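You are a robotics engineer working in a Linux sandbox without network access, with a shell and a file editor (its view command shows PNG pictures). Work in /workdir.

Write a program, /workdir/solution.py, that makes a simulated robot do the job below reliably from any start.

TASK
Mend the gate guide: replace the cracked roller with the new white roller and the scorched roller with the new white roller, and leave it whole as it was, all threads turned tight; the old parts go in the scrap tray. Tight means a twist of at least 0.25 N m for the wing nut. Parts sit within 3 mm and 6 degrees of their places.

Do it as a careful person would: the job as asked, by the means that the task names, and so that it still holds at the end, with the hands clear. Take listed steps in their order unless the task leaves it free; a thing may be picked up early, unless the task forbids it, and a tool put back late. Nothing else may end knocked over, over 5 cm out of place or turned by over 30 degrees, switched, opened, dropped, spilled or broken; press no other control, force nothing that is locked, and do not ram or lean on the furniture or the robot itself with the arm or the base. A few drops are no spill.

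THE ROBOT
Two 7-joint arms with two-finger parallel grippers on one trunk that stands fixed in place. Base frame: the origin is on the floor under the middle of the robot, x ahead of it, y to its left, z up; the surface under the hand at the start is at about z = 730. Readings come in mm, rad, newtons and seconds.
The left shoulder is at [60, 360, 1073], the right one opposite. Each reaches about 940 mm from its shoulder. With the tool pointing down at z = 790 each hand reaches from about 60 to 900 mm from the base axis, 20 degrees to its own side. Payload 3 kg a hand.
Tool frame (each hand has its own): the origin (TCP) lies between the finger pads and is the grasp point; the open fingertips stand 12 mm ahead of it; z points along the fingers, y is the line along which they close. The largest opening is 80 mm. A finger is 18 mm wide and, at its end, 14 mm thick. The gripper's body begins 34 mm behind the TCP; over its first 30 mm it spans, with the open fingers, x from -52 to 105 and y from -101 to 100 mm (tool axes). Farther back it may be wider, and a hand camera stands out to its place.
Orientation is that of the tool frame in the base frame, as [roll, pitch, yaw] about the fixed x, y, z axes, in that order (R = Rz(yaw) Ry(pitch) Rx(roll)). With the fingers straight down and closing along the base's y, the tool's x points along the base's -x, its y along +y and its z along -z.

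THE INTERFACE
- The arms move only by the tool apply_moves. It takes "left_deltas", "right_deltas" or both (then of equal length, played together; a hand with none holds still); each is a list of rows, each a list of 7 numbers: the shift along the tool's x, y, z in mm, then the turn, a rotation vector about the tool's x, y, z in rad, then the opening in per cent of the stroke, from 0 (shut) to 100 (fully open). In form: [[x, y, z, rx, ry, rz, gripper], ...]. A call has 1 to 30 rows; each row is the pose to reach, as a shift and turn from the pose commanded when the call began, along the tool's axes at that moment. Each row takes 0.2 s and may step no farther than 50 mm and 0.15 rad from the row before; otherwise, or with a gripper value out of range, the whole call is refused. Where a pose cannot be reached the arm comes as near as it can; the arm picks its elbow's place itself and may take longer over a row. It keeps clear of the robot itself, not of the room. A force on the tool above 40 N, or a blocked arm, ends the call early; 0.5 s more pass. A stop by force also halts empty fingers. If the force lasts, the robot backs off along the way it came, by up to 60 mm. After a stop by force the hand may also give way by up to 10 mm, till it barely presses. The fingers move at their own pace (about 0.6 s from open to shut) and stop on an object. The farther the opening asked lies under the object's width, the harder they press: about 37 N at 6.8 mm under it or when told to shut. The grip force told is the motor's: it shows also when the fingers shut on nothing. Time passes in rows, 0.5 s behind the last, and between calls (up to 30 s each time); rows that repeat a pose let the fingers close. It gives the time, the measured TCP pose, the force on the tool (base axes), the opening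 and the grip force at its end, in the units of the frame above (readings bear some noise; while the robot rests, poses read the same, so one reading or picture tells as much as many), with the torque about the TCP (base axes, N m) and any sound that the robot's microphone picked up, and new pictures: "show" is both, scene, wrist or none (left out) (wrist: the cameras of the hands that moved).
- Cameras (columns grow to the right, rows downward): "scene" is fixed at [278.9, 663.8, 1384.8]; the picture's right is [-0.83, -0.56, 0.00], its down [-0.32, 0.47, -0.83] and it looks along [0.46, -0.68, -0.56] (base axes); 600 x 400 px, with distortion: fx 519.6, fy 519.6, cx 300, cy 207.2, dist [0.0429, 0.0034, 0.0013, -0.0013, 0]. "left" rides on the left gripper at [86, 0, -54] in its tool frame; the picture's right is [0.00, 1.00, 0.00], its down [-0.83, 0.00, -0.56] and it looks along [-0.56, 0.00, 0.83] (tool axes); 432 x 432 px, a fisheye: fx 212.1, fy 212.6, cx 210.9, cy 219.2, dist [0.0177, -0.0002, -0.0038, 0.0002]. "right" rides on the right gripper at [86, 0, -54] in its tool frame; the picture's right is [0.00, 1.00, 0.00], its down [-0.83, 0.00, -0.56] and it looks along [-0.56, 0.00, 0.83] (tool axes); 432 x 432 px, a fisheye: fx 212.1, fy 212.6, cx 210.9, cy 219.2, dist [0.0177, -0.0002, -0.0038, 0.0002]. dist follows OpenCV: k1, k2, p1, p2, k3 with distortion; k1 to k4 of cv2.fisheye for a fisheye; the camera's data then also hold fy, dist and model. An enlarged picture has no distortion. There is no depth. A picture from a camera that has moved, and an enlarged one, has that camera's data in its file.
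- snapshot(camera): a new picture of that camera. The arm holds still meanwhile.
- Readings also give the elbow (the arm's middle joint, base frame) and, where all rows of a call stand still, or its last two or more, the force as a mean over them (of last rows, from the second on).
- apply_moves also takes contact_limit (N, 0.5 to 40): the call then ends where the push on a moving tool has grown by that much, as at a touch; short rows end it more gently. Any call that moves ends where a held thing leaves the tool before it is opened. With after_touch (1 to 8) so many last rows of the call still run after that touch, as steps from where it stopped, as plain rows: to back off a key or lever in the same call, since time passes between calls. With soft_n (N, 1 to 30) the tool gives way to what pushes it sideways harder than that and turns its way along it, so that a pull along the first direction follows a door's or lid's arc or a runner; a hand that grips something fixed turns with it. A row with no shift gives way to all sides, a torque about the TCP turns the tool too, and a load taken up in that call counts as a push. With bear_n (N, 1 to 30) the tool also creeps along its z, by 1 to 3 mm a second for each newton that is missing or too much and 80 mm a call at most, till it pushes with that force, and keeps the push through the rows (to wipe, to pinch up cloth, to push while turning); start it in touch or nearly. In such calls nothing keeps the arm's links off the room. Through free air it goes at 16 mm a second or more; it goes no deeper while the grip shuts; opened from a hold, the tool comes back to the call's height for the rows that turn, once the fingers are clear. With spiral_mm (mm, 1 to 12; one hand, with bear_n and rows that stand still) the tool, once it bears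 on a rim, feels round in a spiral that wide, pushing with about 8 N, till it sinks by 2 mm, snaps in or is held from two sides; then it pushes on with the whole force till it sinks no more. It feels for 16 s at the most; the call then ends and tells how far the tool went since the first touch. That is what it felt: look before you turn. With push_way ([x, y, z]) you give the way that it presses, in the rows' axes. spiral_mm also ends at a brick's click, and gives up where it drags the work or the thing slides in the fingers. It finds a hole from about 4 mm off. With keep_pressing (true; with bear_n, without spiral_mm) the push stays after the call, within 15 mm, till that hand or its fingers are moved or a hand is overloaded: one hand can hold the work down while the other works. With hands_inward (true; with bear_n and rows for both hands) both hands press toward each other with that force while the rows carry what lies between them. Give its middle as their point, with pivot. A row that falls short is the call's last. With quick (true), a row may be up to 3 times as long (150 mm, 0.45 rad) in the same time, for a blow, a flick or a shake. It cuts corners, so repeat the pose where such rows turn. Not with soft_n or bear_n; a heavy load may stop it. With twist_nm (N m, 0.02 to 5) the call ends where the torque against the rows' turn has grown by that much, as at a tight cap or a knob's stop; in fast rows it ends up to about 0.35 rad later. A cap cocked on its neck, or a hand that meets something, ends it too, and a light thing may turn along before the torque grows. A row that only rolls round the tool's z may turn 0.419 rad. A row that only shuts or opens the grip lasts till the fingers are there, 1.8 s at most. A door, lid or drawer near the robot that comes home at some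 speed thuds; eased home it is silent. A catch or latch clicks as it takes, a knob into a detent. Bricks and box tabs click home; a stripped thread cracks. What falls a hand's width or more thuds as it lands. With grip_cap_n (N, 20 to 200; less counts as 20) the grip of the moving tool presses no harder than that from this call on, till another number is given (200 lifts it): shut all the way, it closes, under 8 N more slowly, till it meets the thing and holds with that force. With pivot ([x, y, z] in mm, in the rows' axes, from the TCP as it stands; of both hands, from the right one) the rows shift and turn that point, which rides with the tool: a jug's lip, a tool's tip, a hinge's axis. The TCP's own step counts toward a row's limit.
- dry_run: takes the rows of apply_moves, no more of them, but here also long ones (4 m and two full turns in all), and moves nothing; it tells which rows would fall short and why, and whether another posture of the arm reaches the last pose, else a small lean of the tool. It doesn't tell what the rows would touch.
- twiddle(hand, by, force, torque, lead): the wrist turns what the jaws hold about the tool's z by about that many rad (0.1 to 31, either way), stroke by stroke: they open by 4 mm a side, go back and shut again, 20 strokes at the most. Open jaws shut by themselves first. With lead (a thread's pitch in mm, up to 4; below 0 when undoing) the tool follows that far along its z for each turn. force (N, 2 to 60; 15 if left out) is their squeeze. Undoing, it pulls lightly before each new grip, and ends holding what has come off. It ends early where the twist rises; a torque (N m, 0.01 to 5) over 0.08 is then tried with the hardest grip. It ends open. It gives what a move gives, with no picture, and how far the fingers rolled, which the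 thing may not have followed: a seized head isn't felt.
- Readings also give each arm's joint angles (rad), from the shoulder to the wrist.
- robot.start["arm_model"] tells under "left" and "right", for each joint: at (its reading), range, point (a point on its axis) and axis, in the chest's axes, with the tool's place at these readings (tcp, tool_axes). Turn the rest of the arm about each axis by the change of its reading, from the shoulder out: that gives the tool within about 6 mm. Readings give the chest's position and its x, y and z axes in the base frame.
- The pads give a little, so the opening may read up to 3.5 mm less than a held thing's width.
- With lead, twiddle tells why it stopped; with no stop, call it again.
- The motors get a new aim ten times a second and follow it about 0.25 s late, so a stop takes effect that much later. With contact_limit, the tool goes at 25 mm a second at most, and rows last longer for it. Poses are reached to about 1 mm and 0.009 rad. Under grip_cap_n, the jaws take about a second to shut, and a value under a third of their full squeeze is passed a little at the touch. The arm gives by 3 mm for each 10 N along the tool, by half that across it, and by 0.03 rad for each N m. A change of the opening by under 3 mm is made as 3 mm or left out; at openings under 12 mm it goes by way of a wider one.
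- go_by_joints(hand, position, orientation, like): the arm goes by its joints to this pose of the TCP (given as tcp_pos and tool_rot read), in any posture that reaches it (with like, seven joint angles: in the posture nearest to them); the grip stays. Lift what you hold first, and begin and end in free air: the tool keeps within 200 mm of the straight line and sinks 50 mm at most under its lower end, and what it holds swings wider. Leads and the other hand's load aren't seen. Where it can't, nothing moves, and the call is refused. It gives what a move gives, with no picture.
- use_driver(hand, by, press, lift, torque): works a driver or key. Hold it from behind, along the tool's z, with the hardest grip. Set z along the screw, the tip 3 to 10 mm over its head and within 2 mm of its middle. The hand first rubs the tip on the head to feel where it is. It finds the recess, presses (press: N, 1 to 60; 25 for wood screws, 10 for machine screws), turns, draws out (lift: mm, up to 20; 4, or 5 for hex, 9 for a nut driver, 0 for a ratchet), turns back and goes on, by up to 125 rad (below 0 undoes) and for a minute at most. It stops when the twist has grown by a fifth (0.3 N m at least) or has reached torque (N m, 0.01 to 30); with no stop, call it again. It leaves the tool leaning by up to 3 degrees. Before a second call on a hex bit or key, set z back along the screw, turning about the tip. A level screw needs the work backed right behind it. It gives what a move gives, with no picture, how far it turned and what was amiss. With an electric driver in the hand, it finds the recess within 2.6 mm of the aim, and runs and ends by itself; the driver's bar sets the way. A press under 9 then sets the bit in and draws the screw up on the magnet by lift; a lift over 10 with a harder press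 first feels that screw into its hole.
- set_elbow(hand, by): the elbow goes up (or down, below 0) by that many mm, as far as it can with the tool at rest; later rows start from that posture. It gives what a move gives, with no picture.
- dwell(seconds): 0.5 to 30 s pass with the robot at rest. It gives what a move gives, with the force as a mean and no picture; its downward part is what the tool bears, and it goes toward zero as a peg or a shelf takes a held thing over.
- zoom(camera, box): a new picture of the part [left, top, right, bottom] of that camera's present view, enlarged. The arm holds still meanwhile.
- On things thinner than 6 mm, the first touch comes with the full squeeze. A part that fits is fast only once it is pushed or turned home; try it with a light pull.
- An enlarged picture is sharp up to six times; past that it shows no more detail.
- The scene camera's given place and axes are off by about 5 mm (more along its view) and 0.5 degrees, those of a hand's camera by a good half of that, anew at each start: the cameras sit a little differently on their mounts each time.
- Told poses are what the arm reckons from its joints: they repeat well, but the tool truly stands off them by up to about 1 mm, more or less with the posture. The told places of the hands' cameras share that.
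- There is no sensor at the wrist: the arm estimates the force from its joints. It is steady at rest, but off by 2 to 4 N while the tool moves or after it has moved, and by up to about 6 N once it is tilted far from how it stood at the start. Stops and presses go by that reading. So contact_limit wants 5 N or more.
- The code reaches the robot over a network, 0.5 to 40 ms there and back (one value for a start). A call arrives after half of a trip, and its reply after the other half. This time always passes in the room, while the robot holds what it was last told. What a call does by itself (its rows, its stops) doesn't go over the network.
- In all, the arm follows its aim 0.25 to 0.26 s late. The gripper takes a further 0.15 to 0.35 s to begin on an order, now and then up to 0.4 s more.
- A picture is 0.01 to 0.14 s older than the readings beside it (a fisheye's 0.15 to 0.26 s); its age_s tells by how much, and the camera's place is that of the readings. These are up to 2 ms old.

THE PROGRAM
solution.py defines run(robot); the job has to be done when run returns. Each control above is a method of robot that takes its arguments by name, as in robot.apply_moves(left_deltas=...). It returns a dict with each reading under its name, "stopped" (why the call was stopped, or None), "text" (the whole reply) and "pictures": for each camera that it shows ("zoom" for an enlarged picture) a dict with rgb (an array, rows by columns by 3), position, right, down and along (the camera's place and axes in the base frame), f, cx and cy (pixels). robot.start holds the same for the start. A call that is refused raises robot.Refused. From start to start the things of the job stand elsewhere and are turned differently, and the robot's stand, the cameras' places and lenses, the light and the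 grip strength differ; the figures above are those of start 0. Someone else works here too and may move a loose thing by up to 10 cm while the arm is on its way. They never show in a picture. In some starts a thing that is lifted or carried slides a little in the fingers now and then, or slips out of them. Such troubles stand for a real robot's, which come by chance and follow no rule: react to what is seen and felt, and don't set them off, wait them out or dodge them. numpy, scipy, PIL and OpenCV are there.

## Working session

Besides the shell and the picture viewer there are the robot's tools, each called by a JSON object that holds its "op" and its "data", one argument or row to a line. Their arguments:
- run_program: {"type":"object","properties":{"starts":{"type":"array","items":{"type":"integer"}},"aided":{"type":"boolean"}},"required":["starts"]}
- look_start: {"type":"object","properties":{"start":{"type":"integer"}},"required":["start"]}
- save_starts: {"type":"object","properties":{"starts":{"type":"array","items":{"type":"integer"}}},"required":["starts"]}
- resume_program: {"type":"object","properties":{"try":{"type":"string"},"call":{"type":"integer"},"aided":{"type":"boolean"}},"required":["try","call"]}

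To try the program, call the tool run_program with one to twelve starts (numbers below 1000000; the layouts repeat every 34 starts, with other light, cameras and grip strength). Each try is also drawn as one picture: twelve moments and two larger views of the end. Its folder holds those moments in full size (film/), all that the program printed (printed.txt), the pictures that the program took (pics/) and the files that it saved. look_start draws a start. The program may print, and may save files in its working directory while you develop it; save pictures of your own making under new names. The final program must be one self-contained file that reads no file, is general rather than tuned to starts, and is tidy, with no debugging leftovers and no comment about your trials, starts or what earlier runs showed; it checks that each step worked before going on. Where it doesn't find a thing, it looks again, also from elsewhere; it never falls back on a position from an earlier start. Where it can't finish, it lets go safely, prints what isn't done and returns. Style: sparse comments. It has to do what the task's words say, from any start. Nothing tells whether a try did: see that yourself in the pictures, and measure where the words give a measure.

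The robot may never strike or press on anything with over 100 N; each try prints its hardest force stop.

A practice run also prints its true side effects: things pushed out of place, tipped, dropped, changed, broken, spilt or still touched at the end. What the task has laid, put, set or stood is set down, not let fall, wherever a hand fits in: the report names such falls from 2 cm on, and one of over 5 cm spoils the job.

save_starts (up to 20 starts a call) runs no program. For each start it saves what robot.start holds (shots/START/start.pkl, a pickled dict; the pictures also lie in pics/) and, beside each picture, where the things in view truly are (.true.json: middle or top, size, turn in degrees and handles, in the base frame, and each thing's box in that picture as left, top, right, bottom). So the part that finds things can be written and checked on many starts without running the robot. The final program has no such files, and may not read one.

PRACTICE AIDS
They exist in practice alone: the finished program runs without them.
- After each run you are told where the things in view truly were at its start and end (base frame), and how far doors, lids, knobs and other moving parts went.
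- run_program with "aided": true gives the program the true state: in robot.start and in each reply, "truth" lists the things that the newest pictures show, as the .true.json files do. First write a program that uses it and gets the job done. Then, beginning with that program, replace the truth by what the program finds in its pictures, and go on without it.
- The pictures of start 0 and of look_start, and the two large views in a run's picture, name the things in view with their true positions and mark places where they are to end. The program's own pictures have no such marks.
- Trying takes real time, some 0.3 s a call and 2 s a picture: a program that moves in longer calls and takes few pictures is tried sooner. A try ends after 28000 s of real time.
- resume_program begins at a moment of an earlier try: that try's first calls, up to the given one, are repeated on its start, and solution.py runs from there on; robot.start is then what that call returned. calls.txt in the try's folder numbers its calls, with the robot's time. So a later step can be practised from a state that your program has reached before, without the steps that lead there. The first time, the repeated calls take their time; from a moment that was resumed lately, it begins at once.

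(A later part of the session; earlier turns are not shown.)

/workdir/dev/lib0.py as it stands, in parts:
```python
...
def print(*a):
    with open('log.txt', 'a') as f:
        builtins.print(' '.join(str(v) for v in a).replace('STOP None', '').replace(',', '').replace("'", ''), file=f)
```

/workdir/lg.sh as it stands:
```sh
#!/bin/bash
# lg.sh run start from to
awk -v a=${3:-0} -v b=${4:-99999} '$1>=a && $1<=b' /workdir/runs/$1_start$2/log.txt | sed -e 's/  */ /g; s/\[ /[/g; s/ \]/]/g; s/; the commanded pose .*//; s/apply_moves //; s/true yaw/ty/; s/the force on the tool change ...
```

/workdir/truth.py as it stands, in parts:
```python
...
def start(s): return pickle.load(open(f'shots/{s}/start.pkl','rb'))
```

```bash
cd /workdir && cat src/a_geom.py src/b_shapes.py src/d_hand.py
```

```text
"""Mends the gate guide: nuts off, bar off, old rollers to the tray, new rollers on, bar on, nuts tight.

Things are found by fitting their edges to the hand cameras' pictures. Lengths are in mm, angles in rad.
"""
from collections import namedtuple
from itertools import islice, product
from operator import itemgetter

import cv2
import numpy as np
from scipy.spatial import ConvexHull
from scipy.spatial.transform import Rotation

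PI = np.pi
ORIGIN, UP = np.zeros(3), np.array([0.0, 0.0, 1.0])
DOWN = np.diag([-1.0, 1.0, -1.0])
first = itemgetter(0)


# ---------------------------------------------------------------- geometry

def rot(x=0.0, y=0.0, z=0.0):
    return cv2.Rodrigues(np.array([x, y, z], float))[0]


def rotvec(R):
    return Rotation.from_matrix(R).as_rotvec()


def wrap(angle, period=2 * PI):
    return (angle + period / 2) % period - period / 2


def norm(v):
    return np.linalg.norm(v, axis=-1)


def at_height(p, z):
    return np.array([p[0], p[1], z], float)


def tool_axes(heading, pitch=0.0):
    """Fingers down with the camera behind them as seen along `heading`; `pitch` swings the fingertips forward."""
    return rot(z=heading) @ rot(y=-pitch) @ DOWN


def turns(count, span=2 * PI):
    return np.arange(count) * span / count


def around(reach, step):
    return np.arange(-(reach // step), reach // step + 1) * step


def grid(centre, reach, step, rise=0):
    axes = [around(r, step) for r in (*np.broadcast_to(reach, 2), rise)]
    return np.stack(np.meshgrid(*axes), -1).reshape(-1, 3) + np.asarray(centre, float)


def corners(boxes):
    return np.array([(x, y, z) for b in boxes for x in b[:, 0] for y in b[:, 1] for z in b[:, 2]])


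class Pose:
    def __init__(self, p=ORIGIN, R=np.eye(3)):
        self.p, self.R = np.array(p, float), R

    def __matmul__(self, other):
        if isinstance(other, Pose):
            return Pose(self @ other.p, self.R @ other.R)
        return np.asarray(other) @ self.R.T + self.p

    def inv(self):
        return Pose(-self.R.T @ self.p, self.R.T)

    def shifted(self, by):
        return Pose(self.p + by, self.R)

    def raised(self, by):
        return self.shifted(by * UP)

    def turned(self, by):
        return Pose(self.p, rot(z=by) @ self.R)

    @property
    def yaw(self):
        return np.arctan2(self.R[1, 0], self.R[0, 0])

    @property
    def tilt(self):
        return np.arccos(np.clip(self.R[2, 2], -1, 1))


class Shape:
    """Convex solids, and points on their edges. A row of `edges`: point, tangent, two face normals, is-a-crease."""

    def __init__(self, solids=(), edges=np.zeros((0, 13))):
        self.solids, self.edges = list(solids), edges

    def __add__(self, other):
        return Shape(self.solids + other.solids, np.vstack([self.edges, other.edges]))

    @property
    def points(self):
        return self.edges[:, :3]

    def moved(self, pose):
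        solids = [(n @ pose.R.T, d - n @ pose.R.T @ pose.p) for n, d in self.solids]
        e = self.edges
        vectors = (e[:, 3:12].reshape(-1, 3) @ pose.R.T).reshape(-1, 9)
        return Shape(solids, np.hstack([pose @ e[:, :3], vectors, e[:, 12:]]))

    def blank(self):
        return Shape(self.solids)

    def hides(self, points, eye):
        hidden = np.zeros(len(points), bool)
        for n, d in self.solids:
            a, b = points @ n.T + d + 0.03, n @ eye + d + 0.03
            cut = a / np.where(a == b, 1e-9, a - b)
            enter = np.where(a > b, cut, 0).max(1, initial=0)
            leave = np.where(a < b, cut, 1).min(1, initial=1)
            hidden |= enter < leave
        return hidden

    def outline(self, eye, most=None):
        e = self.edges
        to_eye = eye - e[:, :3]
        a, b = (to_eye * e[:, 6:9]).sum(1) > 0, (to_eye * e[:, 9:12]).sum(1) > 0
        e = e[(a != b) | (a & b & (e[:, 12] > 0))]
        if most and len(e) > most:
            e = e[np.linspace(0, len(e) - 1, most).astype(int)]
        e = e[~self.hides(e[:, :3], eye)]
        return e[:, :3], e[:, 3:6]


def hull(points, spacing=3.0, crease=0.9):
    points = np.array(points, float)
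    h = ConvexHull(points)
    edges, due = [], 0.5
    for i, neighbours in enumerate(h.neighbors):
        for k, j in enumerate(neighbours):
            n, m = h.equations[i, :3], h.equations[j, :3]
            if j > i and n @ m < 0.9999:
                a, b = points[np.delete(h.simplices[i], k)]
                count, due = divmod(due + norm(b - a) / spacing, 1)
                edges += [[*(a + (b - a) * (s + 0.5) / count), *((b - a) / norm(b - a)), *n, *m, n @ m < np.cos(crease)]
                          for s in range(int(count))]
    planes = np.unique(h.equations.round(5), axis=0)
    return Shape([(planes[:, :3], planes[:, 3])], np.array(edges).reshape(-1, 13))


def box(x, y, z, spacing=4.0):
    return hull([(a, b, c) for a in x for b in y for c in z], spacing)


def lathe(profile, spacing=2.5, sides=28):
    angles = np.arange(sides) * 2 * PI / sides
    return hull([(r * np.cos(a), r * np.sin(a), z) for r, z in profile for a in angles], spacing)


def ring(radius, z, facing=1, x=0.0, spacing=2.0):
    angles = np.arange(0, 2 * PI, spacing / radius)
    return Shape([], np.array([[x + radius * np.cos(a), radius * np.sin(a), z, -np.sin(a), np.cos(a), 0,
                                0, 0, facing, 0, 0, facing, 1] for a in angles]))


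# ---------------------------------------------------------------- the things, each with its origin under its middle

BOARD_TOP, BOARD_THICK = 742.0, 12.0
POST_X = (-52.0, 52.0)
BASE_TOP, ROLLER_SEAT, BAR_SEAT, NUT_SEAT, STUD_TOP = 20.7, 26.0, 80.0, 90.0, 104.0
THREAD_PITCH, THREAD_LENGTH = 1.5, 9.3
TRAY_FLOOR = 4.0

BOARD = box((-200, 200), (-430, 430), (-BOARD_THICK, 0), 12)
TRAY = hull([(a * x, b * y, z) for a in (-1, 1) for b in (-1, 1) for x, y, z in ((82, 62, 0), (84, 64, 28))], 6)
BRACKET = box((-94.5, 94.5), (-39.5, 39.5), (0.5, BASE_TOP))
BAR = box((-80, 80), (-16, 16), (0, 10), 3)
for post_x in POST_X:
    BAR += ring(5.8, 10, x=post_x, spacing=1.2)
    for piece in ([(12, 22), (12, 25.5)], [(8, 26), (8, 79), (6.8, 80)], [(4.7, 80), (4.7, 102), (3.9, STUD_TOP)]):
        BRACKET += lathe(piece).moved(Pose([post_x, 0, 0]))
ROLLER = lathe([(26, 0), (26, 6), (20, 8)]) + lathe([(20, 8), (20, 50), (18, 52)]) + ring(8.9, 52) + ring(8.9, 0, -1)
WING = [(9.5, 3.8), (19.8, 8.3), (24.4, 17.8), (23.8, 20.3), (22.3, 22.8), (20.5, 23.9), (18.6, 24), (16.9, 23.5),
        (12, 19.7), (7.3, 12)]
NUT = lathe([(11, 0), (9, 12)], 1.3) + ring(5.7, 12, spacing=1.0) + ring(5.7, 0, -1, spacing=1.0)
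for wing_side in (-1, 1):
    NUT += hull([(wing_side * x, y, z) for x, z in WING for y in (-1.7, 1.7)], 1.6, 1.3)


def fingers(opening):
    pad = box((-9, 9), (0, 9.8), (-6.2, 8.9), 1.2) + box((-9, 9), (9.8, 14.5), (-6.2, 8.9), 1.2)
    link = hull([(x, y, z) for x in (-9.2, 9.2) for y, z in ((8, -6.3), (15, -6.3), (15, -23), (27, -23), (15, -35), (27, -35))])
    finger = (pad + link.blank()).moved(Pose([0, opening / 2, 0]))
    return finger + finger.moved(Pose(R=rot(z=PI))) + box((-22, 22), (-102, 102), (-90, -33)).blank()


BODY_BOXES = np.array([[(-24, -101, -60), (24, 101, -34)], [(-34, -103, -100), (34, 103, -52)],
                       [(-53, -45, -100), (0, 45, -45)], [(68, -20, -100), (108, 20, -42)],
                       [(-62, -62, -260), (62, 62, -100)]], float)
BODY_CORNERS = corners(BODY_BOXES)


def hand_boxes(opening):
    """Lower and upper corners of the fingers, the gripper's body, its camera and the wrist, in the tool's frame."""
    y = opening / 2
    return np.vstack([[[(-9, y, -8), (9, y + 15, 12)], [(-9, -y - 15, -8), (9, -y, 12)],
                       [(-10, y + 8, -34), (10, y + 27, -10)], [(-10, -y - 27, -34), (10, -y - 8, -10)]], BODY_BOXES])


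# Blue against red, as a logarithm and counted from the board's colour.
RED, BROWN, GREY, BLUE = (-9, -0.35), (-0.25, 0.1), (0.11, 0.55), (0.7, 9)


def shows(colour, tints):
    coolness = tints[..., 2] - tints[..., 0]
    return (colour[0] < coolness) & (coolness < colour[1])


class Thing:
    """`period` is the turn after which it looks the same; `rests` and `leans` are the (roll, pitch) it may lie at."""
    shape, half, height, period = None, (0, 0), 0.0, PI
    colour, grain, least_score = GREY, 2.0, 0.5
    rests, leans, holes = [(0, 0)], [], []

    def __init__(self, name, pose):
        self.name, self.pose = name, pose

    @property
    def middle(self):
        return self.pose @ (self.height / 2 * UP)

    @property
    def points(self):
        return self.pose @ self.shape.points

    @property
    def radius(self):
        return float(np.hypot(self.half[0], self.height / 2))

    @property
    def toppled(self):
        return self.pose.tilt > 0.3

    def gap_to(self, points):
        """Level distance from its footprint."""
        if self.toppled or not self.period:
            return norm(points[..., :2] - self.middle[:2]) - (self.radius if self.toppled else self.half[0])
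        over = np.abs((self.pose.inv() @ points)[..., :2]) - self.half
        return norm(np.maximum(over, 0)) + np.minimum(over.max(-1), 0)

    def surface(self, points):
        """Height of its upper side at these points, 0 beside it."""
        return (self.gap_to(points) < 0) * (self.middle[2] + self.height / 2)

    def postures(self, tilts):
        spans = [(roll, pitch, 2 * PI if roll % PI or pitch % PI else self.period) for roll, pitch in tilts]
        return [Pose(R=rot(z=yaw) @ rot(y=pitch) @ rot(x=roll)) @ Pose(-self.height / 2 * UP)
                for roll, pitch, span in spans for yaw in turns(max(1, round(span * self.radius / 5.5)), span)]


class Board(Thing):
    shape, half = BOARD, (200, 430)


class Bracket(Thing):
    shape, half, height, colour, grain, least_score = BRACKET, (95, 40), STUD_TOP, BLUE, 1.0, 0.55

    def surface(self, points):
        return (self.gap_to(points) < 0) * (self.pose.p[2] + BASE_TOP)


class Tray(Thing):
    shape, half, height, colour, grain = TRAY, (84, 64), 28.0, RED, 2.5

    def surface(self, points):
        gap = self.gap_to(points)
        return (gap < 0) * (self.pose.p[2] + np.where(gap < -3, TRAY_FLOOR, self.height))


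Hold = namedtuple("Hold", "kind tool width doubt")


class Part(Thing):
    """`seat` is its place in the bracket's frame. It is properly pinched along y at the first of its `grips`."""
    grips, width, widest_grip = [], 0.0, 66.0

    def __init__(self, name, pose, seat=None):
        super().__init__(name, pose)
        self.seat, self.fallen = seat, False

    def proper_holds(self):
        for heading in [] if self.toppled else turns(2 if self.period else 24):
            for pitch in (0, 0.07, 0.14, 0.21, 0.28, 0.35, 0.45, 0.55, 0.62, -0.2, -0.4, -0.6, -0.8, -1.0):
                tool = self.pose @ Pose(self.grips[0], tool_axes(heading, pitch))
                yield Hold((pitch, heading * self.period), tool, self.width, 0)

    def rough_holds(self):
        """Level pinches from all sides, good enough to fetch it out of a corner or to stand it up."""
        facing, points = np.arctan2(*self.pose.R[1::-1, 2 if self.toppled else 0]), self.points
        for index, grip in enumerate(self.pose @ self.grips):
            for turn in turns(24):
                frame = Pose(grip, rot(z=facing + turn))
                x, y, _ = (frame.inv() @ points).T
                low, high = np.percentile(y[np.abs(x) < 9], [0, 100])
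                for pitch in around(1.1, 0.12) if high - low < self.widest_grip else []:
                    tool = frame @ Pose([0, (low + high) / 2, 0], tool_axes(0, pitch))
                    yield Hold((index, turn, pitch), tool, high - low, 8 + 12 * abs(np.sin(2 * turn)))


class Roller(Part):
    shape, half, height, period, least_score = ROLLER, (26, 26), 52.0, 0, 0.42
    rests = [(0, 0), (0, PI), (0, 1.71)]
    leans = [(0, pitch) for pitch in np.arange(0.2, 3.0, 0.22)]
    holes = [ORIGIN]
    grips, width = np.outer([49.5, 32, 20], UP), 39.5


class OldRoller(Roller):
    colour = BROWN


class Bar(Part):
    shape, half, height, least_score = BAR, (80, 16), 10.0, 0.6
    rests = [(0, 0), (0.8, 0), (PI / 2, 0)]
    leans = [(roll, pitch) for roll in around(1.3, 0.4) for pitch in (0, 0.12, 0.25, 0.45)]
    holes = [np.array([x, 0, 0]) for x in POST_X]
    grips, width, widest_grip = np.outer([13, 5], UP), 31.8, 41.0


class Nut(Part):
    shape, half, height, least_score = NUT, (25, 11), 24.0, 0.45
    rests = [(0, 0), (PI, 0), (2.09, 0), (1.75, -0.18), (1.75, 0.18)]
    leans = [(roll, pitch) for roll in turns(9, PI) for pitch in around(1.2, 0.37)]
    holes = [ORIGIN]
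    grips, width = np.outer([14, 17.8, 8], UP), 19.5

# ---------------------------------------------------------------- the hands

WRIST_BACK, WRIST_ASIDE, EASY_STRETCH, FULL_STRETCH = 207.0, 88.0, 698.0, 709.0
STROKE, ZOOM_FIELD = 80.0, 1.3
ELBOW_UP = [0, 0, 0, 2.0, 0, 1.2, 0]


class Trouble(Exception):
    pass


class Slipped(Trouble):
    pass


class Stuck(Trouble):
    pass


class Hand:
    def __init__(self, robot, name):
        self.robot, self.name, self.mount = robot, name, MOUNT
        start = robot.start
        self.shoulder = np.add(start["chest position"], start["arm_model"][name]["point"][0])
        self.side = np.sign(self.shoulder[1])
        self.lens = start["pictures"][name]
        self.home = Pose([585, 550 * self.side, 1000], DOWN)
        self.read(start)
        self.aim, self.opening, self.settled = self.pose, self.width, True
        self.load, self.load_pose, self.floor, self.board_colour = None, None, BOARD_TOP, None

    def read(self, reply):
        keys = "tcp_pos", "tool_rot", "moment", "gripper_width", "joint angles"
        position, angles, moment, self.width, self.joints = (reply[f"{self.name}_{key}"] for key in keys)
        self.pose, self.twist = Pose(position, Rotation.from_euler("xyz", angles).as_matrix()), moment[2]

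    def bearing(self, p):
        return np.arctan2(p[1] - self.shoulder[1], p[0] - self.shoulder[0])

    def stretch(self, tool):
        """The least distance from shoulder to wrist that this pose needs."""
        reach = tool.p - WRIST_BACK * tool.R[:, 2] - self.shoulder
        along = reach @ tool.R[:, 2]
        return np.hypot(along, np.sqrt(max(reach @ reach - along ** 2, 0)) - WRIST_ASIDE)

    def lean_into_reach(self, tool, pivot, limit=FULL_STRETCH):
        """The pose leant about the pivot toward the shoulder no more than the arm needs, and that angle."""
        bearing = self.bearing(pivot)
        for angle in np.arange(0, 0.4, 0.01):
            R = rot(angle * np.sin(bearing), -angle * np.cos(bearing))
            leant = Pose(pivot + R @ (tool.p - pivot), R @ tool.R)
            if self.stretch(leant) <= limit:
                break
        return leant, angle

    def attitude(self, tool):
        """Lean (two numbers) and heading, the latter counted on from the middle of the last joint's range."""
        axis = np.cross(-UP, tool.R[:, 2])
        lean = axis / max(norm(axis), 1e-9) * np.arctan2(norm(axis), -tool.R[2, 2])
        middle = self.bearing(tool.p) - self.side * PI / 4
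        return np.array([*lean[:2], middle + wrap(Pose(R=rot(*lean).T @ tool.R @ DOWN).yaw - middle)])

    def heading(self, tool):
        return self.attitude(tool)[2] - self.bearing(tool.p)

    def line(self, start, goal, step=42.0):
        """Waypoints that start and end gently."""
        a, b = self.attitude(start), self.attitude(goal)
        rows = max(norm(goal.p - start.p) / step, norm(b - a) / 0.135)
        if rows < 1e-3:
            return []
        pace = np.array([0.4] + [1] * int(np.ceil(max(rows - 1.2, 0))) + [0.6, 0.2] if step > 10 else [1] * int(np.ceil(rows)))
        way = []
        for t in np.cumsum(pace) / pace.sum():
            x, y, heading = a + (b - a) * t
            way.append((Pose(start.p + (goal.p - start.p) * t, rot(x, y) @ tool_axes(heading)), self.opening))
        return way

    def rows(self, way):
        """As many of the waypoints as fit into one call."""
        back, rows, last = self.aim.inv(), [], np.zeros(3)
        for pose, opening in way[:30]:
            step = back @ pose
            turn = rotvec(step.R)
            turn = min(turn, turn * (1 - 2 * PI / max(norm(turn), 1e-9)), key=lambda v: norm(v - last))
            if rows and norm(turn - last) > 0.148 and norm(turn[:2]) > 1e-6:
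                break
            rows.append([float(v) for v in (*step.p, *turn, np.clip(100 * opening / STROKE, 0, 100))])
            last = turn
        return rows

    def send(self, rows, **options):
        reply = self.robot.apply_moves(**{self.name + "_deltas": rows}, **options)
        self.read(reply)
        return reply["stopped"]

    def play(self, way, **options):
        """Runs (pose, opening) waypoints; False if the robot stopped or fell short on the way."""
        while way:
            rows = self.rows(way)
            stopped = self.send(rows, **options)
            (self.aim, self.opening), way, self.settled = way[len(rows) - 1], way[len(rows):], False
            error = self.aim.inv() @ self.pose
            askew = norm(rotvec(error.R)) > 0.04
            if askew or stopped and "line" not in stopped:
                self.aim = self.pose
            elif norm(error.p) > 4 or stopped:
                self.aim = Pose(self.pose.p, self.aim.R)
            if self.load and stopped:
                self.send(self.rows([(self.aim, 0)] * 4))
            if self.load and self.width < 1.5:
                raise Slipped(f"the {self.load.name} slipped out of the fingers")
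            if stopped or way and (askew or norm(error.p) > 7):
                return False
        return True

    def unwind(self):
        """Brings the arm back to its usual posture if it has swung round at the shoulder."""
        if abs(self.joints[0]) > 1.7:
            self.move(Pose(at_height(self.aim.p, self.home.p[2]), self.aim.R))
            self.read(self.robot.go_by_joints(hand=self.name, position=self.home.p.tolist(), orientation=[PI, 0, PI], like=ELBOW_UP))
            self.aim = self.pose

    def move(self, *goals, step=42.0, settle=False, **options):
        way = [w for a, b in zip((self.aim, *goals), goals) for w in self.line(a, b, step)]
        done = self.play(way + way[-1:] * (3 if settle else 0), **options)
        self.settled = self.settled or bool(settle and done and way)
        return done

    def lower(self, goal, pause_at, touch=7):
        """Straight down till a touch, with the arm's lag taken out on the way. Gives the distance left."""
        if self.move(Pose(at_height(goal.p, self.aim.p[2]), goal.R), goal.raised(pause_at), step=5, contact_limit=8):
            self.aim = Pose(self.pose.p, self.aim.R)
            way = self.line(Pose(at_height(goal.p, self.aim.p[2]), goal.R), goal, 2.6 if pause_at < 25 else 4)
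            self.play(way + way[-1:], contact_limit=touch)
        return max(self.pose.p[2] - goal.p[2], norm((self.pose.p - goal.p)[:2]) - 1.5)

    def feel_for_hole(self, goal):
        self.play([(self.aim, self.opening)] * 3, bear_n=7, spiral_mm=4, push_way=(-UP @ self.aim.R).tolist())
        self.aim = Pose(self.pose.p, self.aim.R)
        return self.pose.p[2] - goal.p[2]

    def grip(self, opening):
        self.play([(self.aim, opening)] * 2)

    def roll(self, by, climb=0.0, step=0.41):
        """Waypoints that turn the tool about its own axis, counter-clockwise as seen from above."""
        count = max(1, int(np.ceil(abs(by) / step)))
        return [(Pose(self.aim.p - t * climb * self.aim.R[:, 2], self.aim.R @ rot(z=-t * by)), self.opening)
                for t in np.arange(1, count + 1) / count]

    def look(self, points=None, margin=0.0):
        """An enlarged picture of the points and a margin round them, or else the whole fisheye picture."""
        if not self.settled:
            self.play([(self.aim, self.opening)] * 2)
            self.settled = True
        if points is not None:
            local = (self.pose @ self.mount).inv() @ np.atleast_2d(points)
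            depth = np.maximum(local[:, 2:], 20)
            flat, border = local[:, :2] / depth, margin * norm(local)[:, None] / depth ** 2
            low, high = np.clip([(flat - border).min(0), (flat + border).max(0)], -ZOOM_FIELD, ZOOM_FIELD)
            half = max(0.17, (high - low).max() / 2)
            if half < 1.1:
                centre = np.clip((low + high) / 2, half - ZOOM_FIELD, ZOOM_FIELD - half)
                uv = np.sort(project(self.lens, grid([*centre, 1], half, half)[[0, 2, 6, 8]]), 0)
                reply = self.robot.zoom(camera=self.name, box=[int(v) for v in (*uv[1], *(uv[2] + 1))])
                return View(self, reply["pictures"]["zoom"], self.width)
        return View(self, self.robot.snapshot(camera=self.name)["pictures"][self.name], self.width)

    def find_own_fingers(self):
        """First estimate of how the camera sits on its mount."""
        shape = fingers(self.width)
        view = self.look(self.pose @ shape.points, 12)
        poses = search([view], shape, [view.tool], grid(ORIGIN, 11, 1.5, 12), 1.5)
        self.mount = best_fit([view], shape, poses, [3, 3, 3, 0, 0, 0], 1.3)[1].inv() @ view.camera
        return view
```

```bash
cd /workdir && cat src/c_vision.py; cat build.sh; cat dev/x_both.py; cat dev/hooks.py; cat dev/summ.py
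```

```text
# ---------------------------------------------------------------- pictures

MOUNT = Pose([86.1, 0, -54.1], np.array([[0, 1, 0], [-0.82645, 0, -0.56301], [-0.56301, 0, 0.82645]]).T)


def sample(image, uv):
    flat = uv.reshape(-1, uv.shape[-2], 2).astype(np.float32)
    return cv2.remap(image, flat, None, cv2.INTER_LINEAR).reshape(*uv.shape[:-1], -1)


def project(lens, points):
    """Pixels of points that are given in the camera's frame."""
    xy, z = points[..., :2], points[..., 2:]
    if lens.get("model") == "fisheye":
        r = np.maximum(norm(xy)[..., None], 1e-9)
        angle = np.arctan2(r, z)
        flat = xy / r * angle * np.polyval([*lens["dist"][::-1], 1], np.minimum(angle, 1.5) ** 2)
    else:
        flat = xy / np.maximum(z, 1e-3)
    return flat * [lens["f"], lens.get("fy", lens["f"])] + [lens["cx"], lens["cy"]]


class View:
    """A picture of a hand's camera with the directions of its edges. `cover` is what stands in the way."""

    def __init__(self, hand, picture, opening):
        self.hand, self.lens, self.opening = hand, picture, opening
        axes = np.array([picture["right"], picture["down"], picture["along"]]).T
        self.tool = Pose(picture["position"], Rotation.from_matrix(axes).as_matrix()) @ MOUNT.inv()
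        self.rgb = np.asarray(picture["rgb"], np.float32)
        smooth = cv2.GaussianBlur(self.rgb, (0, 0), 1.0)
        level = cv2.GaussianBlur(self.rgb, (0, 0), 4.0) + 15
        mix = np.float32([[0.33, 0.33, 0.33], [1.2, 0, -1.2], [-0.6, 1.2, -0.6]]).T
        self.gx, self.gy = (cv2.Sobel(smooth, -1, a, 1 - a, scale=0.125) / level @ mix for a in (1, 0))
        xx, yy, xy = (self.gx ** 2).sum(2), (self.gy ** 2).sum(2), (self.gx * self.gy).sum(2)
        self.noise = max(0.008, 2.5 * float(np.sqrt(np.percentile((xx + yy)[level[..., 0] > 25], 40))))
        self.field = np.dstack([xx - yy, 2 * xy, xx + yy]) / (xx + yy + self.noise ** 2)[..., None]
        self.clear = np.zeros(self.rgb.shape[:2], np.float32)
        self.clear[3:-3, 3:-3] = 1
        self.blurred, self.cover = {}, Shape()

    @property
    def camera(self):
        return self.tool @ self.hand.mount

    def pixels(self, points):
        return project(self.lens, self.camera.inv() @ points)

    def mask_hand(self):
        y = self.opening / 2
        pieces = [[(x, s * (y + b), z) for x in (-10, 10) for b, z in outline] for s in (-1, 1)
                  for outline in (((-1, 10), (15.5, 10), (-1, -7), (15.5, -7)), ((7, -6), (16, -6), (29, -23), (12, -40), (29, -40)))]
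        pieces += [[(x, b, z) for x, z in ((-22, -32), (24, -32), (40, -100)) for b in (a, a + 26)] for a in range(-104, 104, 26)]
        for piece in pieces:
            uv = np.clip(self.pixels(self.tool @ np.array(piece)), -5000, 5000).astype(np.int32)
            cv2.fillConvexPoly(self.clear, cv2.convexHull(uv), 0)
        if self.lens.get("model") == "fisheye":
            v, u = np.indices(self.clear.shape)
            self.clear[np.hypot(u - self.lens["cx"], v - self.lens["cy"]) > 1.08 * self.lens["f"]] = 0

    def colours(self, points):
        """Logarithm of the colour at each point; NaN where it isn't in view."""
        uv = np.clip(self.pixels(points), -9999, 9999)
        hidden = self.cover.hides(points.reshape(-1, 3), self.camera.p).reshape(*points.shape[:-1], 1)
        return np.where(hidden | (sample(self.clear, uv) < 0.9), np.nan, np.log(sample(self.rgb, uv) + 8))

    def tints(self, points):
        return self.colours(points) - self.hand.board_colour

    def oddness(self, spots, colour, known):
        """How much of this colour shows round each spot that the known points don't account for."""
        tints = np.log(cv2.GaussianBlur(self.rgb, (0, 0), 1.0) + 8) - self.hand.board_colour
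        explained = np.zeros(self.clear.shape, np.uint8)
        for paint in {RED, BLUE} - {colour}:
            explained |= cv2.dilate(shows(paint, tints).astype(np.uint8), np.ones((5, 5)))
        for u, v in np.clip(self.pixels(known), -99, 9999):
            cv2.circle(explained, (round(u), round(v)), 6 if colour is BROWN else 4, 1, -1)
        odd = self.clear * (explained == 0) * shows(colour, tints)
        if colour is BROWN:
            odd *= self.field[..., 2] > 0.55
        return sample(cv2.GaussianBlur(odd, (0, 0), 7), np.clip(self.pixels(spots), -99, 9999))[:, 0]

    def directions(self, blur):
        blur = round(2 * np.log2(max(blur, 0.7)))
        if blur not in self.blurred:
            f = cv2.GaussianBlur(self.field * self.clear[..., None], (0, 0), 2 ** (blur / 2))
            self.blurred[blur] = np.dstack([f[..., :2] / (0.75 * f[..., 2:] + 0.25), self.clear])
        return self.blurred[blur]

    def trace(self, points, tangents):
        """Pixels and unit normals of edge points that are given in the camera's frame."""
        uv = project(self.lens, points)
        along = project(self.lens, points + 0.2 * tangents) - uv
        along /= norm(along)[..., None] + 1e-9
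        return np.clip(uv, -9999, 9999), along[..., ::-1] * [1, -1]

    def agreement(self, points, tangents, blur=0.7):
        """How well the picture's edges run along these (base frame): about 0 for clutter, up to 1."""
        back = self.camera.inv()
        uv, n = self.trace(back @ points, tangents @ back.R.T)
        f = sample(self.directions(blur), uv)
        match = (n[..., 0] ** 2 - n[..., 1] ** 2) * f[..., 0] + 2 * n[..., 0] * n[..., 1] * f[..., 1]
        return (match * f[..., 2]).sum(-1) / np.maximum(f[..., 2].sum(-1), max(30, 0.5 * uv.shape[-2]))

    def outline(self, shape, pose, most=None):
        eye = self.camera.p
        points, tangents = shape.outline(pose.inv() @ eye, most)
        seen = ~self.cover.hides(pose @ points, eye)
        return points[seen], tangents[seen]

    def score(self, shape, pose):
        points, tangents = self.outline(shape, pose)
        return float(self.agreement(pose @ points, tangents @ pose.R.T)) if len(points) > 8 else 0.0

    def nearest_edges(self, uv, normals, reach):
        """For each point the offset of the likeliest edge along its normal, and a weight for it."""
        steps = np.arange(-np.ceil(reach) - 1, np.ceil(reach) + 1.1, 0.5)
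        lines = uv[:, None] + steps[:, None] * normals[:, None]
        gx, gy = sample(self.gx, lines), sample(self.gy, lines)
        nx, ny = normals[:, :1, None], normals[:, 1:, None]
        strength = norm(gx * nx + gy * ny)
        clean = np.maximum(strength - 1.5 * norm(gy * nx - gx * ny), 0) * sample(self.clear, lines)[..., 0]
        left, mid, right = strength[:, :-2], strength[:, 1:-1], strength[:, 2:]
        worth = (clean / (clean + 2 * self.noise))[:, 1:-1] * ((mid >= left) & (mid > right) & (mid > 0.7 * self.noise))
        best = np.arange(len(uv)), (worth * np.exp(-(steps[1:-1] / reach) ** 2)).argmax(1)
        between = 0.25 * (right[best] - left[best]) / np.maximum(2 * mid[best] - left[best] - right[best], 1e-9)
        return steps[1:-1][best[1]] + np.clip(between, -0.25, 0.25), worth[best]


def fit_edges(terms, spread, step):
    """Parameters x, expected within `spread` of zero, that lay the shapes' edges on the pictures' edges.

    A term is (view, shape, place); place(x) is the shape's pose in the camera's frame.
    """
    spread = np.maximum(spread, 1e-6)
    x = np.zeros(len(spread))
    for reach in step * np.array([1.4, 0.9, 0.55, 0.3, 0.3]):
        rows, gaps, weights, widths = [], [], [], []
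        for view, shape, place in terms:
            pose = place(x)
            points, tangents = view.outline(shape, view.camera @ pose)
            if not len(points):
                continue
            uv, normals = view.trace(pose @ points, tangents @ pose.R.T)
            width = max(2.0, reach * view.lens["f"] / np.median(norm(pose @ points)))
            gap, weight = view.nearest_edges(uv, normals, width)
            moved = [project(view.lens, place(x + nudge) @ points) - uv for nudge in np.diag(spread * 1e-3)]
            rows.append((np.array(moved) * normals).sum(-1).T * 1e3)
            gaps.append(gap)
            weights.append(weight)
            widths.append(np.full(len(gap), 0.4 * width))
        if not rows:
            break
        J, gap, weight, width = np.vstack(rows), np.hstack(gaps), np.hstack(weights), np.hstack(widths)
        change = np.zeros(len(x))
        for _ in range(5):
            w = 0.5 * weight / (1 + ((gap - J @ change) / width) ** 2) ** 2
            change = np.linalg.solve(J.T * w @ J + np.eye(len(x)), J.T @ (w * gap) - x / spread)
        x = x + change * spread
    return x


def nudged(pose, x):
    """The pose shifted by x[:3] and turned about its own origin by x[3:], in the parent's axes."""
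    return Pose(pose.p + x[:3], rot(*x[3:]) @ pose.R)


def search(views, shape, postures, spots, step, keep=3, settle=lambda posture, spots: spots):
    """The likeliest poses of a shape, out of each posture shifted to each spot."""
    tiles, tile_of = np.unique(np.round((spots - spots.mean(0)) / max(50, 25 * step)), axis=0, return_inverse=True)
    found = []
    for tile in range(len(tiles)):
        for posture in postures:
            here = settle(posture, spots[tile_of.ravel() == tile])
            centre, scores = here.mean(0), [np.zeros(len(here))]
            for view in views:
                points, tangents = view.outline(shape, posture.shifted(centre), 110)
                if len(points) > 8:
                    blur = 0.45 * step * view.lens["f"] / norm(centre + posture.p - view.camera.p)
                    scores.append(view.agreement(posture @ points + here[:, None], tangents @ posture.R.T, blur))
            total = np.max(scores, 0) + np.sum(scores, 0)
            found.append((total.max(), posture.shifted(here[total.argmax()])))
    return [pose for _, pose in sorted(found, key=first, reverse=True)[:keep]]


def best_fit(views, shape, poses, spread, step):
    """Refines each pose and gives the best as (score, pose)."""
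    fits = []
    for pose in poses:
        terms = [(view, shape, lambda x, back=view.camera.inv(): back @ nudged(pose, x)) for view in views]
        fitted = nudged(pose, fit_edges(terms, spread, step))
        fits.append((np.mean([view.score(shape, fitted) for view in views]), fitted))
    return max(fits, key=first)


def fit_mount(views, own, shape, pose):
    """Fits the camera's seat on its hand along with a shape's pose, as (score, seat, pose). `own` shows the fingers."""
    hand, pads = own.hand, fingers(own.opening)
    for step in (2, 1.2):
        seat = hand.mount
        terms = [(v, shape, lambda x, v=v: (v.tool @ nudged(seat, x[:6])).inv() @ nudged(pose, x[6:])) for v in views]
        terms.append((own, pads, lambda x: nudged(seat, x[:6]).inv()))
        x = fit_edges(terms, [1, 1, 1, 0.004, 0.004, 0.004, 2, 2, 1, 0, 0, 0.02], step)
        hand.mount, pose = nudged(seat, x[:6]), nudged(pose, x[6:])
    return np.mean([view.score(shape, pose) for view in views] + [own.score(pads, own.tool)]), hand.mount, pose
#!/bin/bash
# build.sh dev|final
cd /workdir; cat src/[a-z]_*.py > solution.py
if [ "$1" != final ]; then cat dev/hooks.py $2 >> solution.py; fi
python3 -m py_compile solution.py; date
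# injected drops, in motion, near other things
_play = Hand.play
_rng = np.random.default_rng(int(time.time() * 1e6) % 2**32)
DROP = dict(Nut=0.22, Bar=0.15, Roller=0.3, OldRoller=0.25)
def _arm(j, h, place):
    key = (_S['step'], id(h.load))
    _S['drop'] = key not in _S and _rng.random() < DROP[type(h.load).__name__]
    _S[key] = 1
_wrap(Job, 'put', lambda *a: _S.update(drop=False), _arm)
def play(h, way, **o):
    if h.load and _S.get('drop') and not o and len(way) > 5:
        j, part = _S['job'], h.load
        mids = [p @ h.load_pose @ (part.height / 2 * UP) for p, _ in way]
        ks = [k for k, m in enumerate(mids[:-2]) if k and norm((m - part.middle)[:2]) > 5 and min(t.gap_to(m) for t in j.things if t is not part) < 60]
        if ks:
            k = _rng.choice(ks); _S['drop'] = False
            log('DROP', '-', part.name.replace(' ', '_'), mids[k], 'on bracket', j.bracket.pose.inv() @ mids[k])
            h.load = None; w = h.width + 7
            _play(h, way[:k - 1] + [(p, w) for p, _ in way[k - 1:k + 3]])
            h.grip(0); h.load = part
            raise Slipped('injected drop')
    return _play(h, way, **o)
Hand.play = play
# the believed place of the bracket or the tray is shifted
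_rng2 = np.random.default_rng(int(time.time() * 1e6) % 2**32)
def _shift(j, *a):
    for t in (j.bracket, j.tray):
        if _rng2.random() < 0.04:
            for _ in range(50):
                p = t.pose.shifted(_rng2.uniform(30, 100) * rot(z=_rng2.uniform(0, 7))[:, 0]).turned(_rng2.uniform(-.45, .45))
                pts = p @ t.shape.points
                if (j.board.gap_to(pts) < 0).all() and all(o.gap_to(pts).min() > 3 and norm((o.middle - p.p)[:2]) > 70 for o in j.others(t)):
                    log('  MOVE -', t.name.replace(' ', '_'), p.p - t.pose.p); j.update(t, p); break
_wrap(Job, 'bring', None, _shift)


# ======== development hooks
import pickle, time, traceback, io
_S = dict(t=0, calls=0, truth=[], views=[], job=None, ev=[])
np.set_printoptions(precision=1, suppress=True, linewidth=250)
def log(*a):
    with open('log.txt', 'a') as f: print(f"{_S['calls']:4d} {_S['t']:6.1f}", *a, file=f)
class Proxy:
    def __init__(s, r): s._r = r; s.start = r.start; s.Refused = r.Refused; _S['truth'] = r.start.get('truth', [])
    def __getattr__(s, n):
        def f(**kw):
            rep = getattr(s._r, n)(**kw); _S['calls'] += 1; _S['t'] = rep.get('time_s', _S['t'])
            if 'left_joint angles' in rep and 'right_joint angles' in rep: print(_S['calls'], *rep['left_joint angles'], *rep['right_joint angles'], *rep['left_tcp_pos'], *rep['right_tcp_pos'], *rep['left_elbow'], *rep['right_elbow'], file=open('joints.txt', 'a'))
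            if rep.get('pictures'): _S['truth'] = rep.get('truth', [])
            odd = [l for l in rep['text'].split('\n') if not l.startswith(('left_', 'right_', 'chest', 'time_s', 'left joints', 'right joints')) and 'it has an f' not in l and 'every row' not in l and 'stops so far' not in l]
            if odd and n != 'snapshot': log('   !', n, ' | '.join(odd)[:230])
            return rep
        return f
def _true(name, mid):
    key = {'old roller': ('cracked roller', 'scorched roller'), 'bracket': ('guide bracket',)}.get(name, (name,))
    c = [t for t in _S['truth'] if t['name'] in key and 'centre' in t]
    return min(c, key=lambda t: norm(np.array(t['centre']) - mid)) if c else None
def _cmp(th, pose=None):
    pose = pose or th.pose; mid = pose @ (th.height / 2 * UP); t = _true(th.name, mid)
    s = f"{th.name} {mid} yaw {np.degrees(pose.yaw):.1f} tilt {np.degrees(pose.tilt):.1f}"
    return s + (f" | ERR {mid - t['centre']} true yaw {t.get('yaw')} tilt {t.get('tilt')}" if t else '')
def _wrap(cls, name, after=None, before=None):
    f = getattr(cls, name)
    def g(*a, **k):
        if before: before(*a, **k)
        r = f(*a, **k)
        if after: after(r, *a, **k)
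        return r
    setattr(cls, name, g)
def _P(p): return None if p is None else (p.p, p.R)
def _view(v, hand, *a, **k):
    j = _S['job']; pic = dict(v.lens); pic['rgb'] = cv2.imencode('.png', np.asarray(pic['rgb']))[1]
    _S['views'].append(dict(pic=pic, hand=hand.name, mount=_P(hand.mount), width=hand.width, call=_S['calls'], truth=_S['truth'], who=[f.name for f in traceback.extract_stack() if f.name not in ('g', '_view')][-3:],
        floor=getattr(hand, 'floor', None), board=_P(j.board.pose), things=[(type(t).__name__, t.name, _P(t.pose), _P(getattr(t, 'seat', None)), getattr(t, 'mounted', False)) for t in j.things],
        load=j.things.index(hand.load) if hand.load else None, load_pose=_P(hand.load_pose), part=_S.get('part')))
_bf = best_fit
def best_fit(*a, **k):
    r = _bf(*a, **k); _S['score'] = r[0]; return r
def _v(): return f"v{len(_S['views']) - 1}"
def _part(j, h, p, *a, **k): _S['part'] = j.things.index(p)
def _load(r, j, h):
    v = _S['view']; sc = v.score(h.load.shape, v.tool @ h.load_pose); d = h.load_pose @ _S['held'].inv()
    log('  load', _v(), r, f"{sc:.2f} w {h.width} slid {d.p} {np.degrees(rotvec(d.R))}", _cmp(h.load, v.tool @ h.load_pose))
_wrap(Hand, 'look', lambda v, *a, **k: (_S.update(view=v), _view(v, *a, **k)))
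_wrap(Job, 'sight', lambda r, j, h, p, *a, **k: log('  brack' if p is j.bracket and r else '  sight', _v(), h.name, r, f"{_S['score']:.2f}", _cmp(p)), _part)
_wrap(Job, 'sight_load', _load, lambda j, h: _S.update(held=h.load_pose))
_wrap(Job, 'calibrate', lambda r, j, h: log('  calib', _v(), h.name, r, f"{_S.pop('cal'):.2f}", h.mount.p - MOUNT.p, np.degrees(rotvec(h.mount.R @ MOUNT.R.T)).round(2).tolist(), j.old[0].seat.p[0], _cmp(j.bracket)),
      lambda j, h: [log('  found', _cmp(t)) for t in j.things[:4] if len(_S['views']) < 5])
_wrap(Job, 'hunt', lambda r, j, p, *a, **k: log('  HUNTED', _v(), f"{_S['view'].score(p.shape, p.pose):.2f} cpu {time.process_time():.0f}", _cmp(p), 'on bracket', j.bracket.pose.inv() @ p.middle), lambda j, p, *a, **k: (_part(j, None, p), log('  HUNT', p.name, f"cpu {time.process_time():.0f}")))
_wrap(Job, 'suspects', lambda r, j, v, t, c: log('  station', _v(), c))
_wrap(Job, 'examine', lambda r, j, t, s: log('  examine', _v(), r, s, _true(t.name, s) and [_true(t.name, s).get(k) for k in ('centre', 'tilt')]))
_wrap(Job, 'shove', None, lambda j, p, s: log('  SHOVE -', p.name.replace(' ', '_'), j.bracket.pose.inv() @ p.middle))
_wrap(Job, 'pick', lambda r, *a: r or log('  pick False', _S['w']))
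_wrap(Job, 'withdraw', None, lambda j, h, o: _S.update(w=h.width))
_wrap(Job, 'carry', None, lambda j, p, pl: log('  pick', 'rough' if pl.hold.doubt else '-', pl.hand.name, p.name, round(pl.hold.width, 1), pl.hold.tool.p, np.degrees(pl.hand.attitude(pl.hold.tool)), f"stretch {pl.hand.stretch(pl.hold.tool):.0f} cost {pl.cost:.1f} to", pl.place.support.name, round(np.degrees(standing(p, p.pose.inv() @ pl.hold.tool).tilt))))
_wrap(Hand, 'lower', lambda r, h, g, *a, **k: log('  lower', f"short {r:.1f} off {h.pose.p - g.p} w {h.width} stretch {h.stretch(g):.0f}", h.load and h.load.name))
_wrap(Hand, 'feel_for_hole', lambda r, h, g: log('  FEEL', f"short {r:.1f} off {h.pose.p - g.p} w {h.width}"))
_wrap(Job, 'pull_tight', lambda r, j, h, s: log('  tight', r, f"slack {s:.2f}", _S.pop('tw')), lambda *a: _S.update(tw=[]))
_wrap(Job, 'unscrew', None, lambda j, n: log('  unscrew', f"{j.rise_of(n):.1f}"))
_wrap(Hand, 'unwind', None, lambda h: abs(h.joints[0]) > 1.7 and log('  UNWIND -', h.name))
_fm = fit_mount
def fit_mount(*a):
    r = _fm(*a); _S['cal'] = max(_S.get('cal', 0), r[0]); return r
_wrap(Job, 'run_down', None, lambda j, h, n: log('  run_down', f"{j.rise_of(n):.1f}"))
_wrap(Hand, 'read', lambda r, h, rep: _S.get('tw', []).append(h.twist))
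_steps = Job.steps
def steps(self):
    _S['job'] = self
    return [(name, (lambda name=name, step=step: (_S.update(step=name), log('STEP', name, f"cpu {time.process_time():.0f}"), step()))) for name, step in _steps(self)]
Job.steps = steps
_run = run
def run(robot):
    try: _run(Proxy(robot))
    except Exception: log('CRASH', traceback.format_exc()); print('CRASH')
    finally: log('END', f"cpu {time.process_time():.0f}"); pickle.dump(_S['views'], open('views.pkl', 'wb'))
import sys,glob,re,numpy as np
for d in sorted(glob.glob(f'/workdir/runs/{sys.argv[1]}_start*'),key=lambda d:int(d.split('start')[-1])):
    L=open(d+'/log.txt').read().split('\n');o=[];step=-1;b=None;b0=None;low={}
    for l in L:
        w=l.split()
        if len(w)<3: continue
        m=re.search(r'(brack|calib) .* bracket \[([^\]]*)\] yaw (\S+)',l)
        if m: b=np.array([*map(float,m.group(2).split()[:2]),float(m.group(3))])
        if w[2] in('STEP','END'):
            if b0 is not None and abs(b-b0).max()>2.2: o.append(f'drift{np.round(b-b0).astype(int).tolist()}')
            b0=b;step+=1;o.append(f'|{step}')
        if w[2]=='calib': o.append('fl%.1f'%(float(m.group(2).split()[2])-794)+('' if ' -52.0 ' in l else '!SORT')+('' if 'True' in l else '!FALSE'))
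        if w[2]=='lower' and float(w[4])>1.9: o.append(f'{w[0]}:short{w[4]}')
        if w[2] in('FEEL','HUNT','CRASH','DROP','SHOVE','UNWIND','MOVE'): o.append(f'{w[0]}:{w[2]}-{w[4] if len(w)>4 else w[3]}')
        if w[2]=='station': o.append('st')
        if w[2]=='examine': o.append('ex')
        if w[2]=='HUNTED': o.append('t'+l.split('tilt ')[1].split('.')[0])
        if w[2]=='pick': o.append('pickFalse' if w[3]=='False' else 'R' if w[3]=='rough' else 'p')
        if w[2]=='unscrew': o.append('u')
        if w[2]=='tight': o.append(w[3][0]+w[5]+':'+','.join(l.split('[')[1].strip(']').split(', ')[-2:]))
        if w[2] in('sight','brack') and w[5]=='True': low[w[7]]=min(low.get(w[7],1),float(w[6]))
        if w[2]=='load':
            low['load']=min(low.get('load',1),float(w[5]))
            s=re.findall(r'\[([^\]]*)\]',l);p,r=(np.array(x.split(),float) for x in s[:2])
            if abs(p).max()>3 or abs(r).max()>5: o.append(f'{w[0]}:slid{np.round(p).astype(int).tolist()}{np.round(r).astype(int).tolist()}'.replace(' ',''))
        if w[2]=='!' and not any(k in l for k in('torque grew','changed by as much','sank and bears','thud')): o.append(f'{w[0]}:!'+l.split('):')[-1].split('apply_moves')[-1][:30].strip().replace(' ','_'))
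    print(d.split('start')[-1],' '.join(o),' '.join(f'{k[:3]}{v:.2f}' for k,v in low.items() if v<.6))
```

```bash
cd /workdir && grep -n "rough" runs/028_start21/log.txt | cut -c1-220; cat l2.sh; cat runs/028_start21/printed.txt | tail -5
```

```text
74: 260  563.8   pick rough left old roller 57.6 [817.4 384.2 770.8] [  0.   -0.  -89.3] stretch 677 cost 43.7 to board 63
#!/bin/bash
echo "== $2"; W=220 /workdir/lg.sh $1 $2 $3 $4 | grep -v "stopped in row .*: F\| brack " | sed 's/ yaw [-0-9.]* tilt/ t/; s/ ty [-0-9.]* tilt/ t/; s/white roller/WR/g; s/wing nut/N/g; s/old roller/OR/g; s/bridge bar/B/g; s/ stretch / s/; s/ True / /; s/^ \([0-9]*\) [0-9.]* /\1 /'
injected drop
injected drop
injected drop
Stopped: the old roller could not be set down. Not done: replace the cracked roller, replace the scorched roller, put the bar back, screw the first wing nut tight, screw the second wing nut tight, check the scrap tray.
```

```bash
cd /workdir && ./l2.sh 028 11 280 330 | cut -c1-260; awk '$1>=295 && $1<=325' runs/028_start11/joints.txt | cut -d' ' -f1,9-15,19-21 | head -40; python3 -c "
import pickle,glob
s=pickle.load(open(glob.glob('shots/*/start.pkl')[0],'rb'))
print(s['arm_model']['right']['range'])"
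```

```text
== 11
283 sight v71 left 0.75 OR [856.7 300.1 772.6] t 0.1 | ERR [-0.3 1.1 0.6] t 0
289 sight v73 right 0.83 WR [937.9 -252.1 768.7] t 0.0 | ERR [-2.1 0.9 0.7] t 0
289 pick - right WR 39.5 [937.8 -252.1 792.2] [3.1 -45.8 183.8] s704 cost 7.4 to bracket 0
292 lower short -0.2 off [0.1 -0.3 -0.2] w 61.8 s704 None
297 load v75 0.79 w 39.2 slid [-4.4 0.4 3.9] [-0.1 -13.4 -0.] WR [751. -73.2 889.] t 13.4 | ERR [-8. -2.2 -5.] t 0
300 load v77 0.86 w 39.2 slid [0. -0. 0.2] [-0.1 -1.1 -0.] WR [754.3 -71.5 894.4] t 1.1 | ERR [-6.7 -2.5 -6.6] t 13
301 ! right hand out of reach, approached as far as the arm can: row 5 (row 5: joint 6 at its end (1 is at the shoulder); short by 4.0 mm and 0.0 rad)
302 ! right hand out of reach, approached as far as the arm can: row 2 (row 2: joint 6 at its end (1 is at the shoulder); short by 3.0 mm and 0.0 rad)
302 lower short 81.5 off [1.1 0.6 81.5] w 39.2 s572 WR
306 load v79 0.83 w 39.2 slid [0. -0. 0.1] [-0. -0.1 0.] WR [753.1 -72.7 895.] t 0.7 | ERR [-6.9 -1.7 -7.] t 14
308 ! right hand out of reach, approached as far as the arm can: row 2 (row 2: joint 6 at its end (1 is at the shoulder); short by 5.0 mm and 0.0 rad)
308 lower short 79.1 off [0.2 0.2 79.1] w 39.2 s572 WR
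312 load v81 0.85 w 39.2 slid [0. -0. -0.] [-0.1 0.1 -0.] WR [753.5 -73.1 895.] t 0.6 | ERR [-7.5 -2.1 -7.] t 14
314 ! right hand out of reach, approached as far as the arm can: row 4 (row 4: joint 6 at its end (1 is at the shoulder); short by 4.0 mm and 0.0 rad)
314 lower short 71.9 off [0.2 -0.4 71.9] w 39.2 s572 WR
318 load v83 0.84 w 39.2 slid [0. -0. 0.] [-0. -0.1 0.] WR [754. -72.6 892.9] t 1.2 | ERR [-7. -2.6 -6.1] t 13
320 ! right hand out of reach, approached as far as the arm can: row 3 (row 3: joint 6 at its end (1 is at the shoulder); short by 5.0 mm and 0.0 rad)
320 lower short 74.6 off [0.3 -0.2 74.6] w 39.2 s572 WR
323 load v84 0.88 w 39.2 slid [-1.7 0. 0.7] [0.1 6.3 0.] WR [612.7 215.5 828.3] t 5.2 | ERR [-4.3 0.5 -7.7] t 13
325 load v85 0.85 w 39.2 slid [-0. 0. -0.] [0.1 -0.2 -0.] WR [609.8 216.1 829.5] t 1.5 | ERR [-5.2 1.1 -7.5] t 7
327 lower short 0.4 off [0.3 -0.1 0.4] w 39.2 s664 WR
295 0.335 0.696 -0.096 1.7 -1.211 -0.14 -1.979 757.0 -70.9 917.8
298 0.756 0.81 -0.527 1.876 -0.377 -0.569 -2.506 754.1 -71.9 923.9
301 0.419 0.773 -0.031 1.895 -0.009 -0.579 -3.115 754.0 -72.4 910.5
302 0.415 0.78 -0.03 1.89 -0.014 -0.567 -3.108 754.4 -72.4 905.7
303 0.393 0.733 0.0 1.915 0.007 -0.545 -3.145 753.4 -73.3 924.7
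304 0.394 0.731 0.0 1.916 0.007 -0.545 -3.145 752.9 -73.1 924.9
307 0.398 0.773 -0.005 1.899 0.003 -0.569 -3.138 753.0 -72.9 907.3
308 0.398 0.782 -0.005 1.894 0.002 -0.574 -3.138 753.3 -73.0 903.4
309 0.375 0.733 0.028 1.915 0.024 -0.545 -3.176 753.3 -72.8 924.9
310 0.375 0.733 0.026 1.915 0.024 -0.545 -3.175 753.3 -73.1 924.6
313 0.379 0.775 0.021 1.897 0.019 -0.569 -3.17 753.7 -73.2 907.4
314 0.384 0.794 0.014 1.885 0.021 -0.571 -3.168 754.0 -73.3 897.5
315 0.394 0.735 0.003 1.908 0.019 -0.529 -3.159 754.7 -72.0 923.5
316 0.393 0.735 0.003 1.909 0.016 -0.534 -3.157 754.1 -72.8 922.3
319 0.398 0.778 -0.002 1.895 0.012 -0.562 -3.15 753.0 -72.8 903.8
320 0.422 0.792 -0.04 1.89 -0.016 -0.572 -3.105 752.6 -73.6 897.4
321 0.429 0.735 -0.049 1.916 -0.021 -0.539 -3.096 752.7 -73.5 921.4
322 1.689 1.511 -1.218 1.333 0.33 0.616 -1.789 610.2 216.8 859.4
324 1.649 1.429 -1.15 1.321 0.353 0.637 -1.866 610.5 216.5 860.5
[[-2.86234, 2.86234], [-1.72788, 1.72788], [-2.86234, 2.86234], [0.10472, 3.03687], [-2.86234, 2.86234], [-0.57596, 3.12414], [-3.64774, 2.07694]]
```

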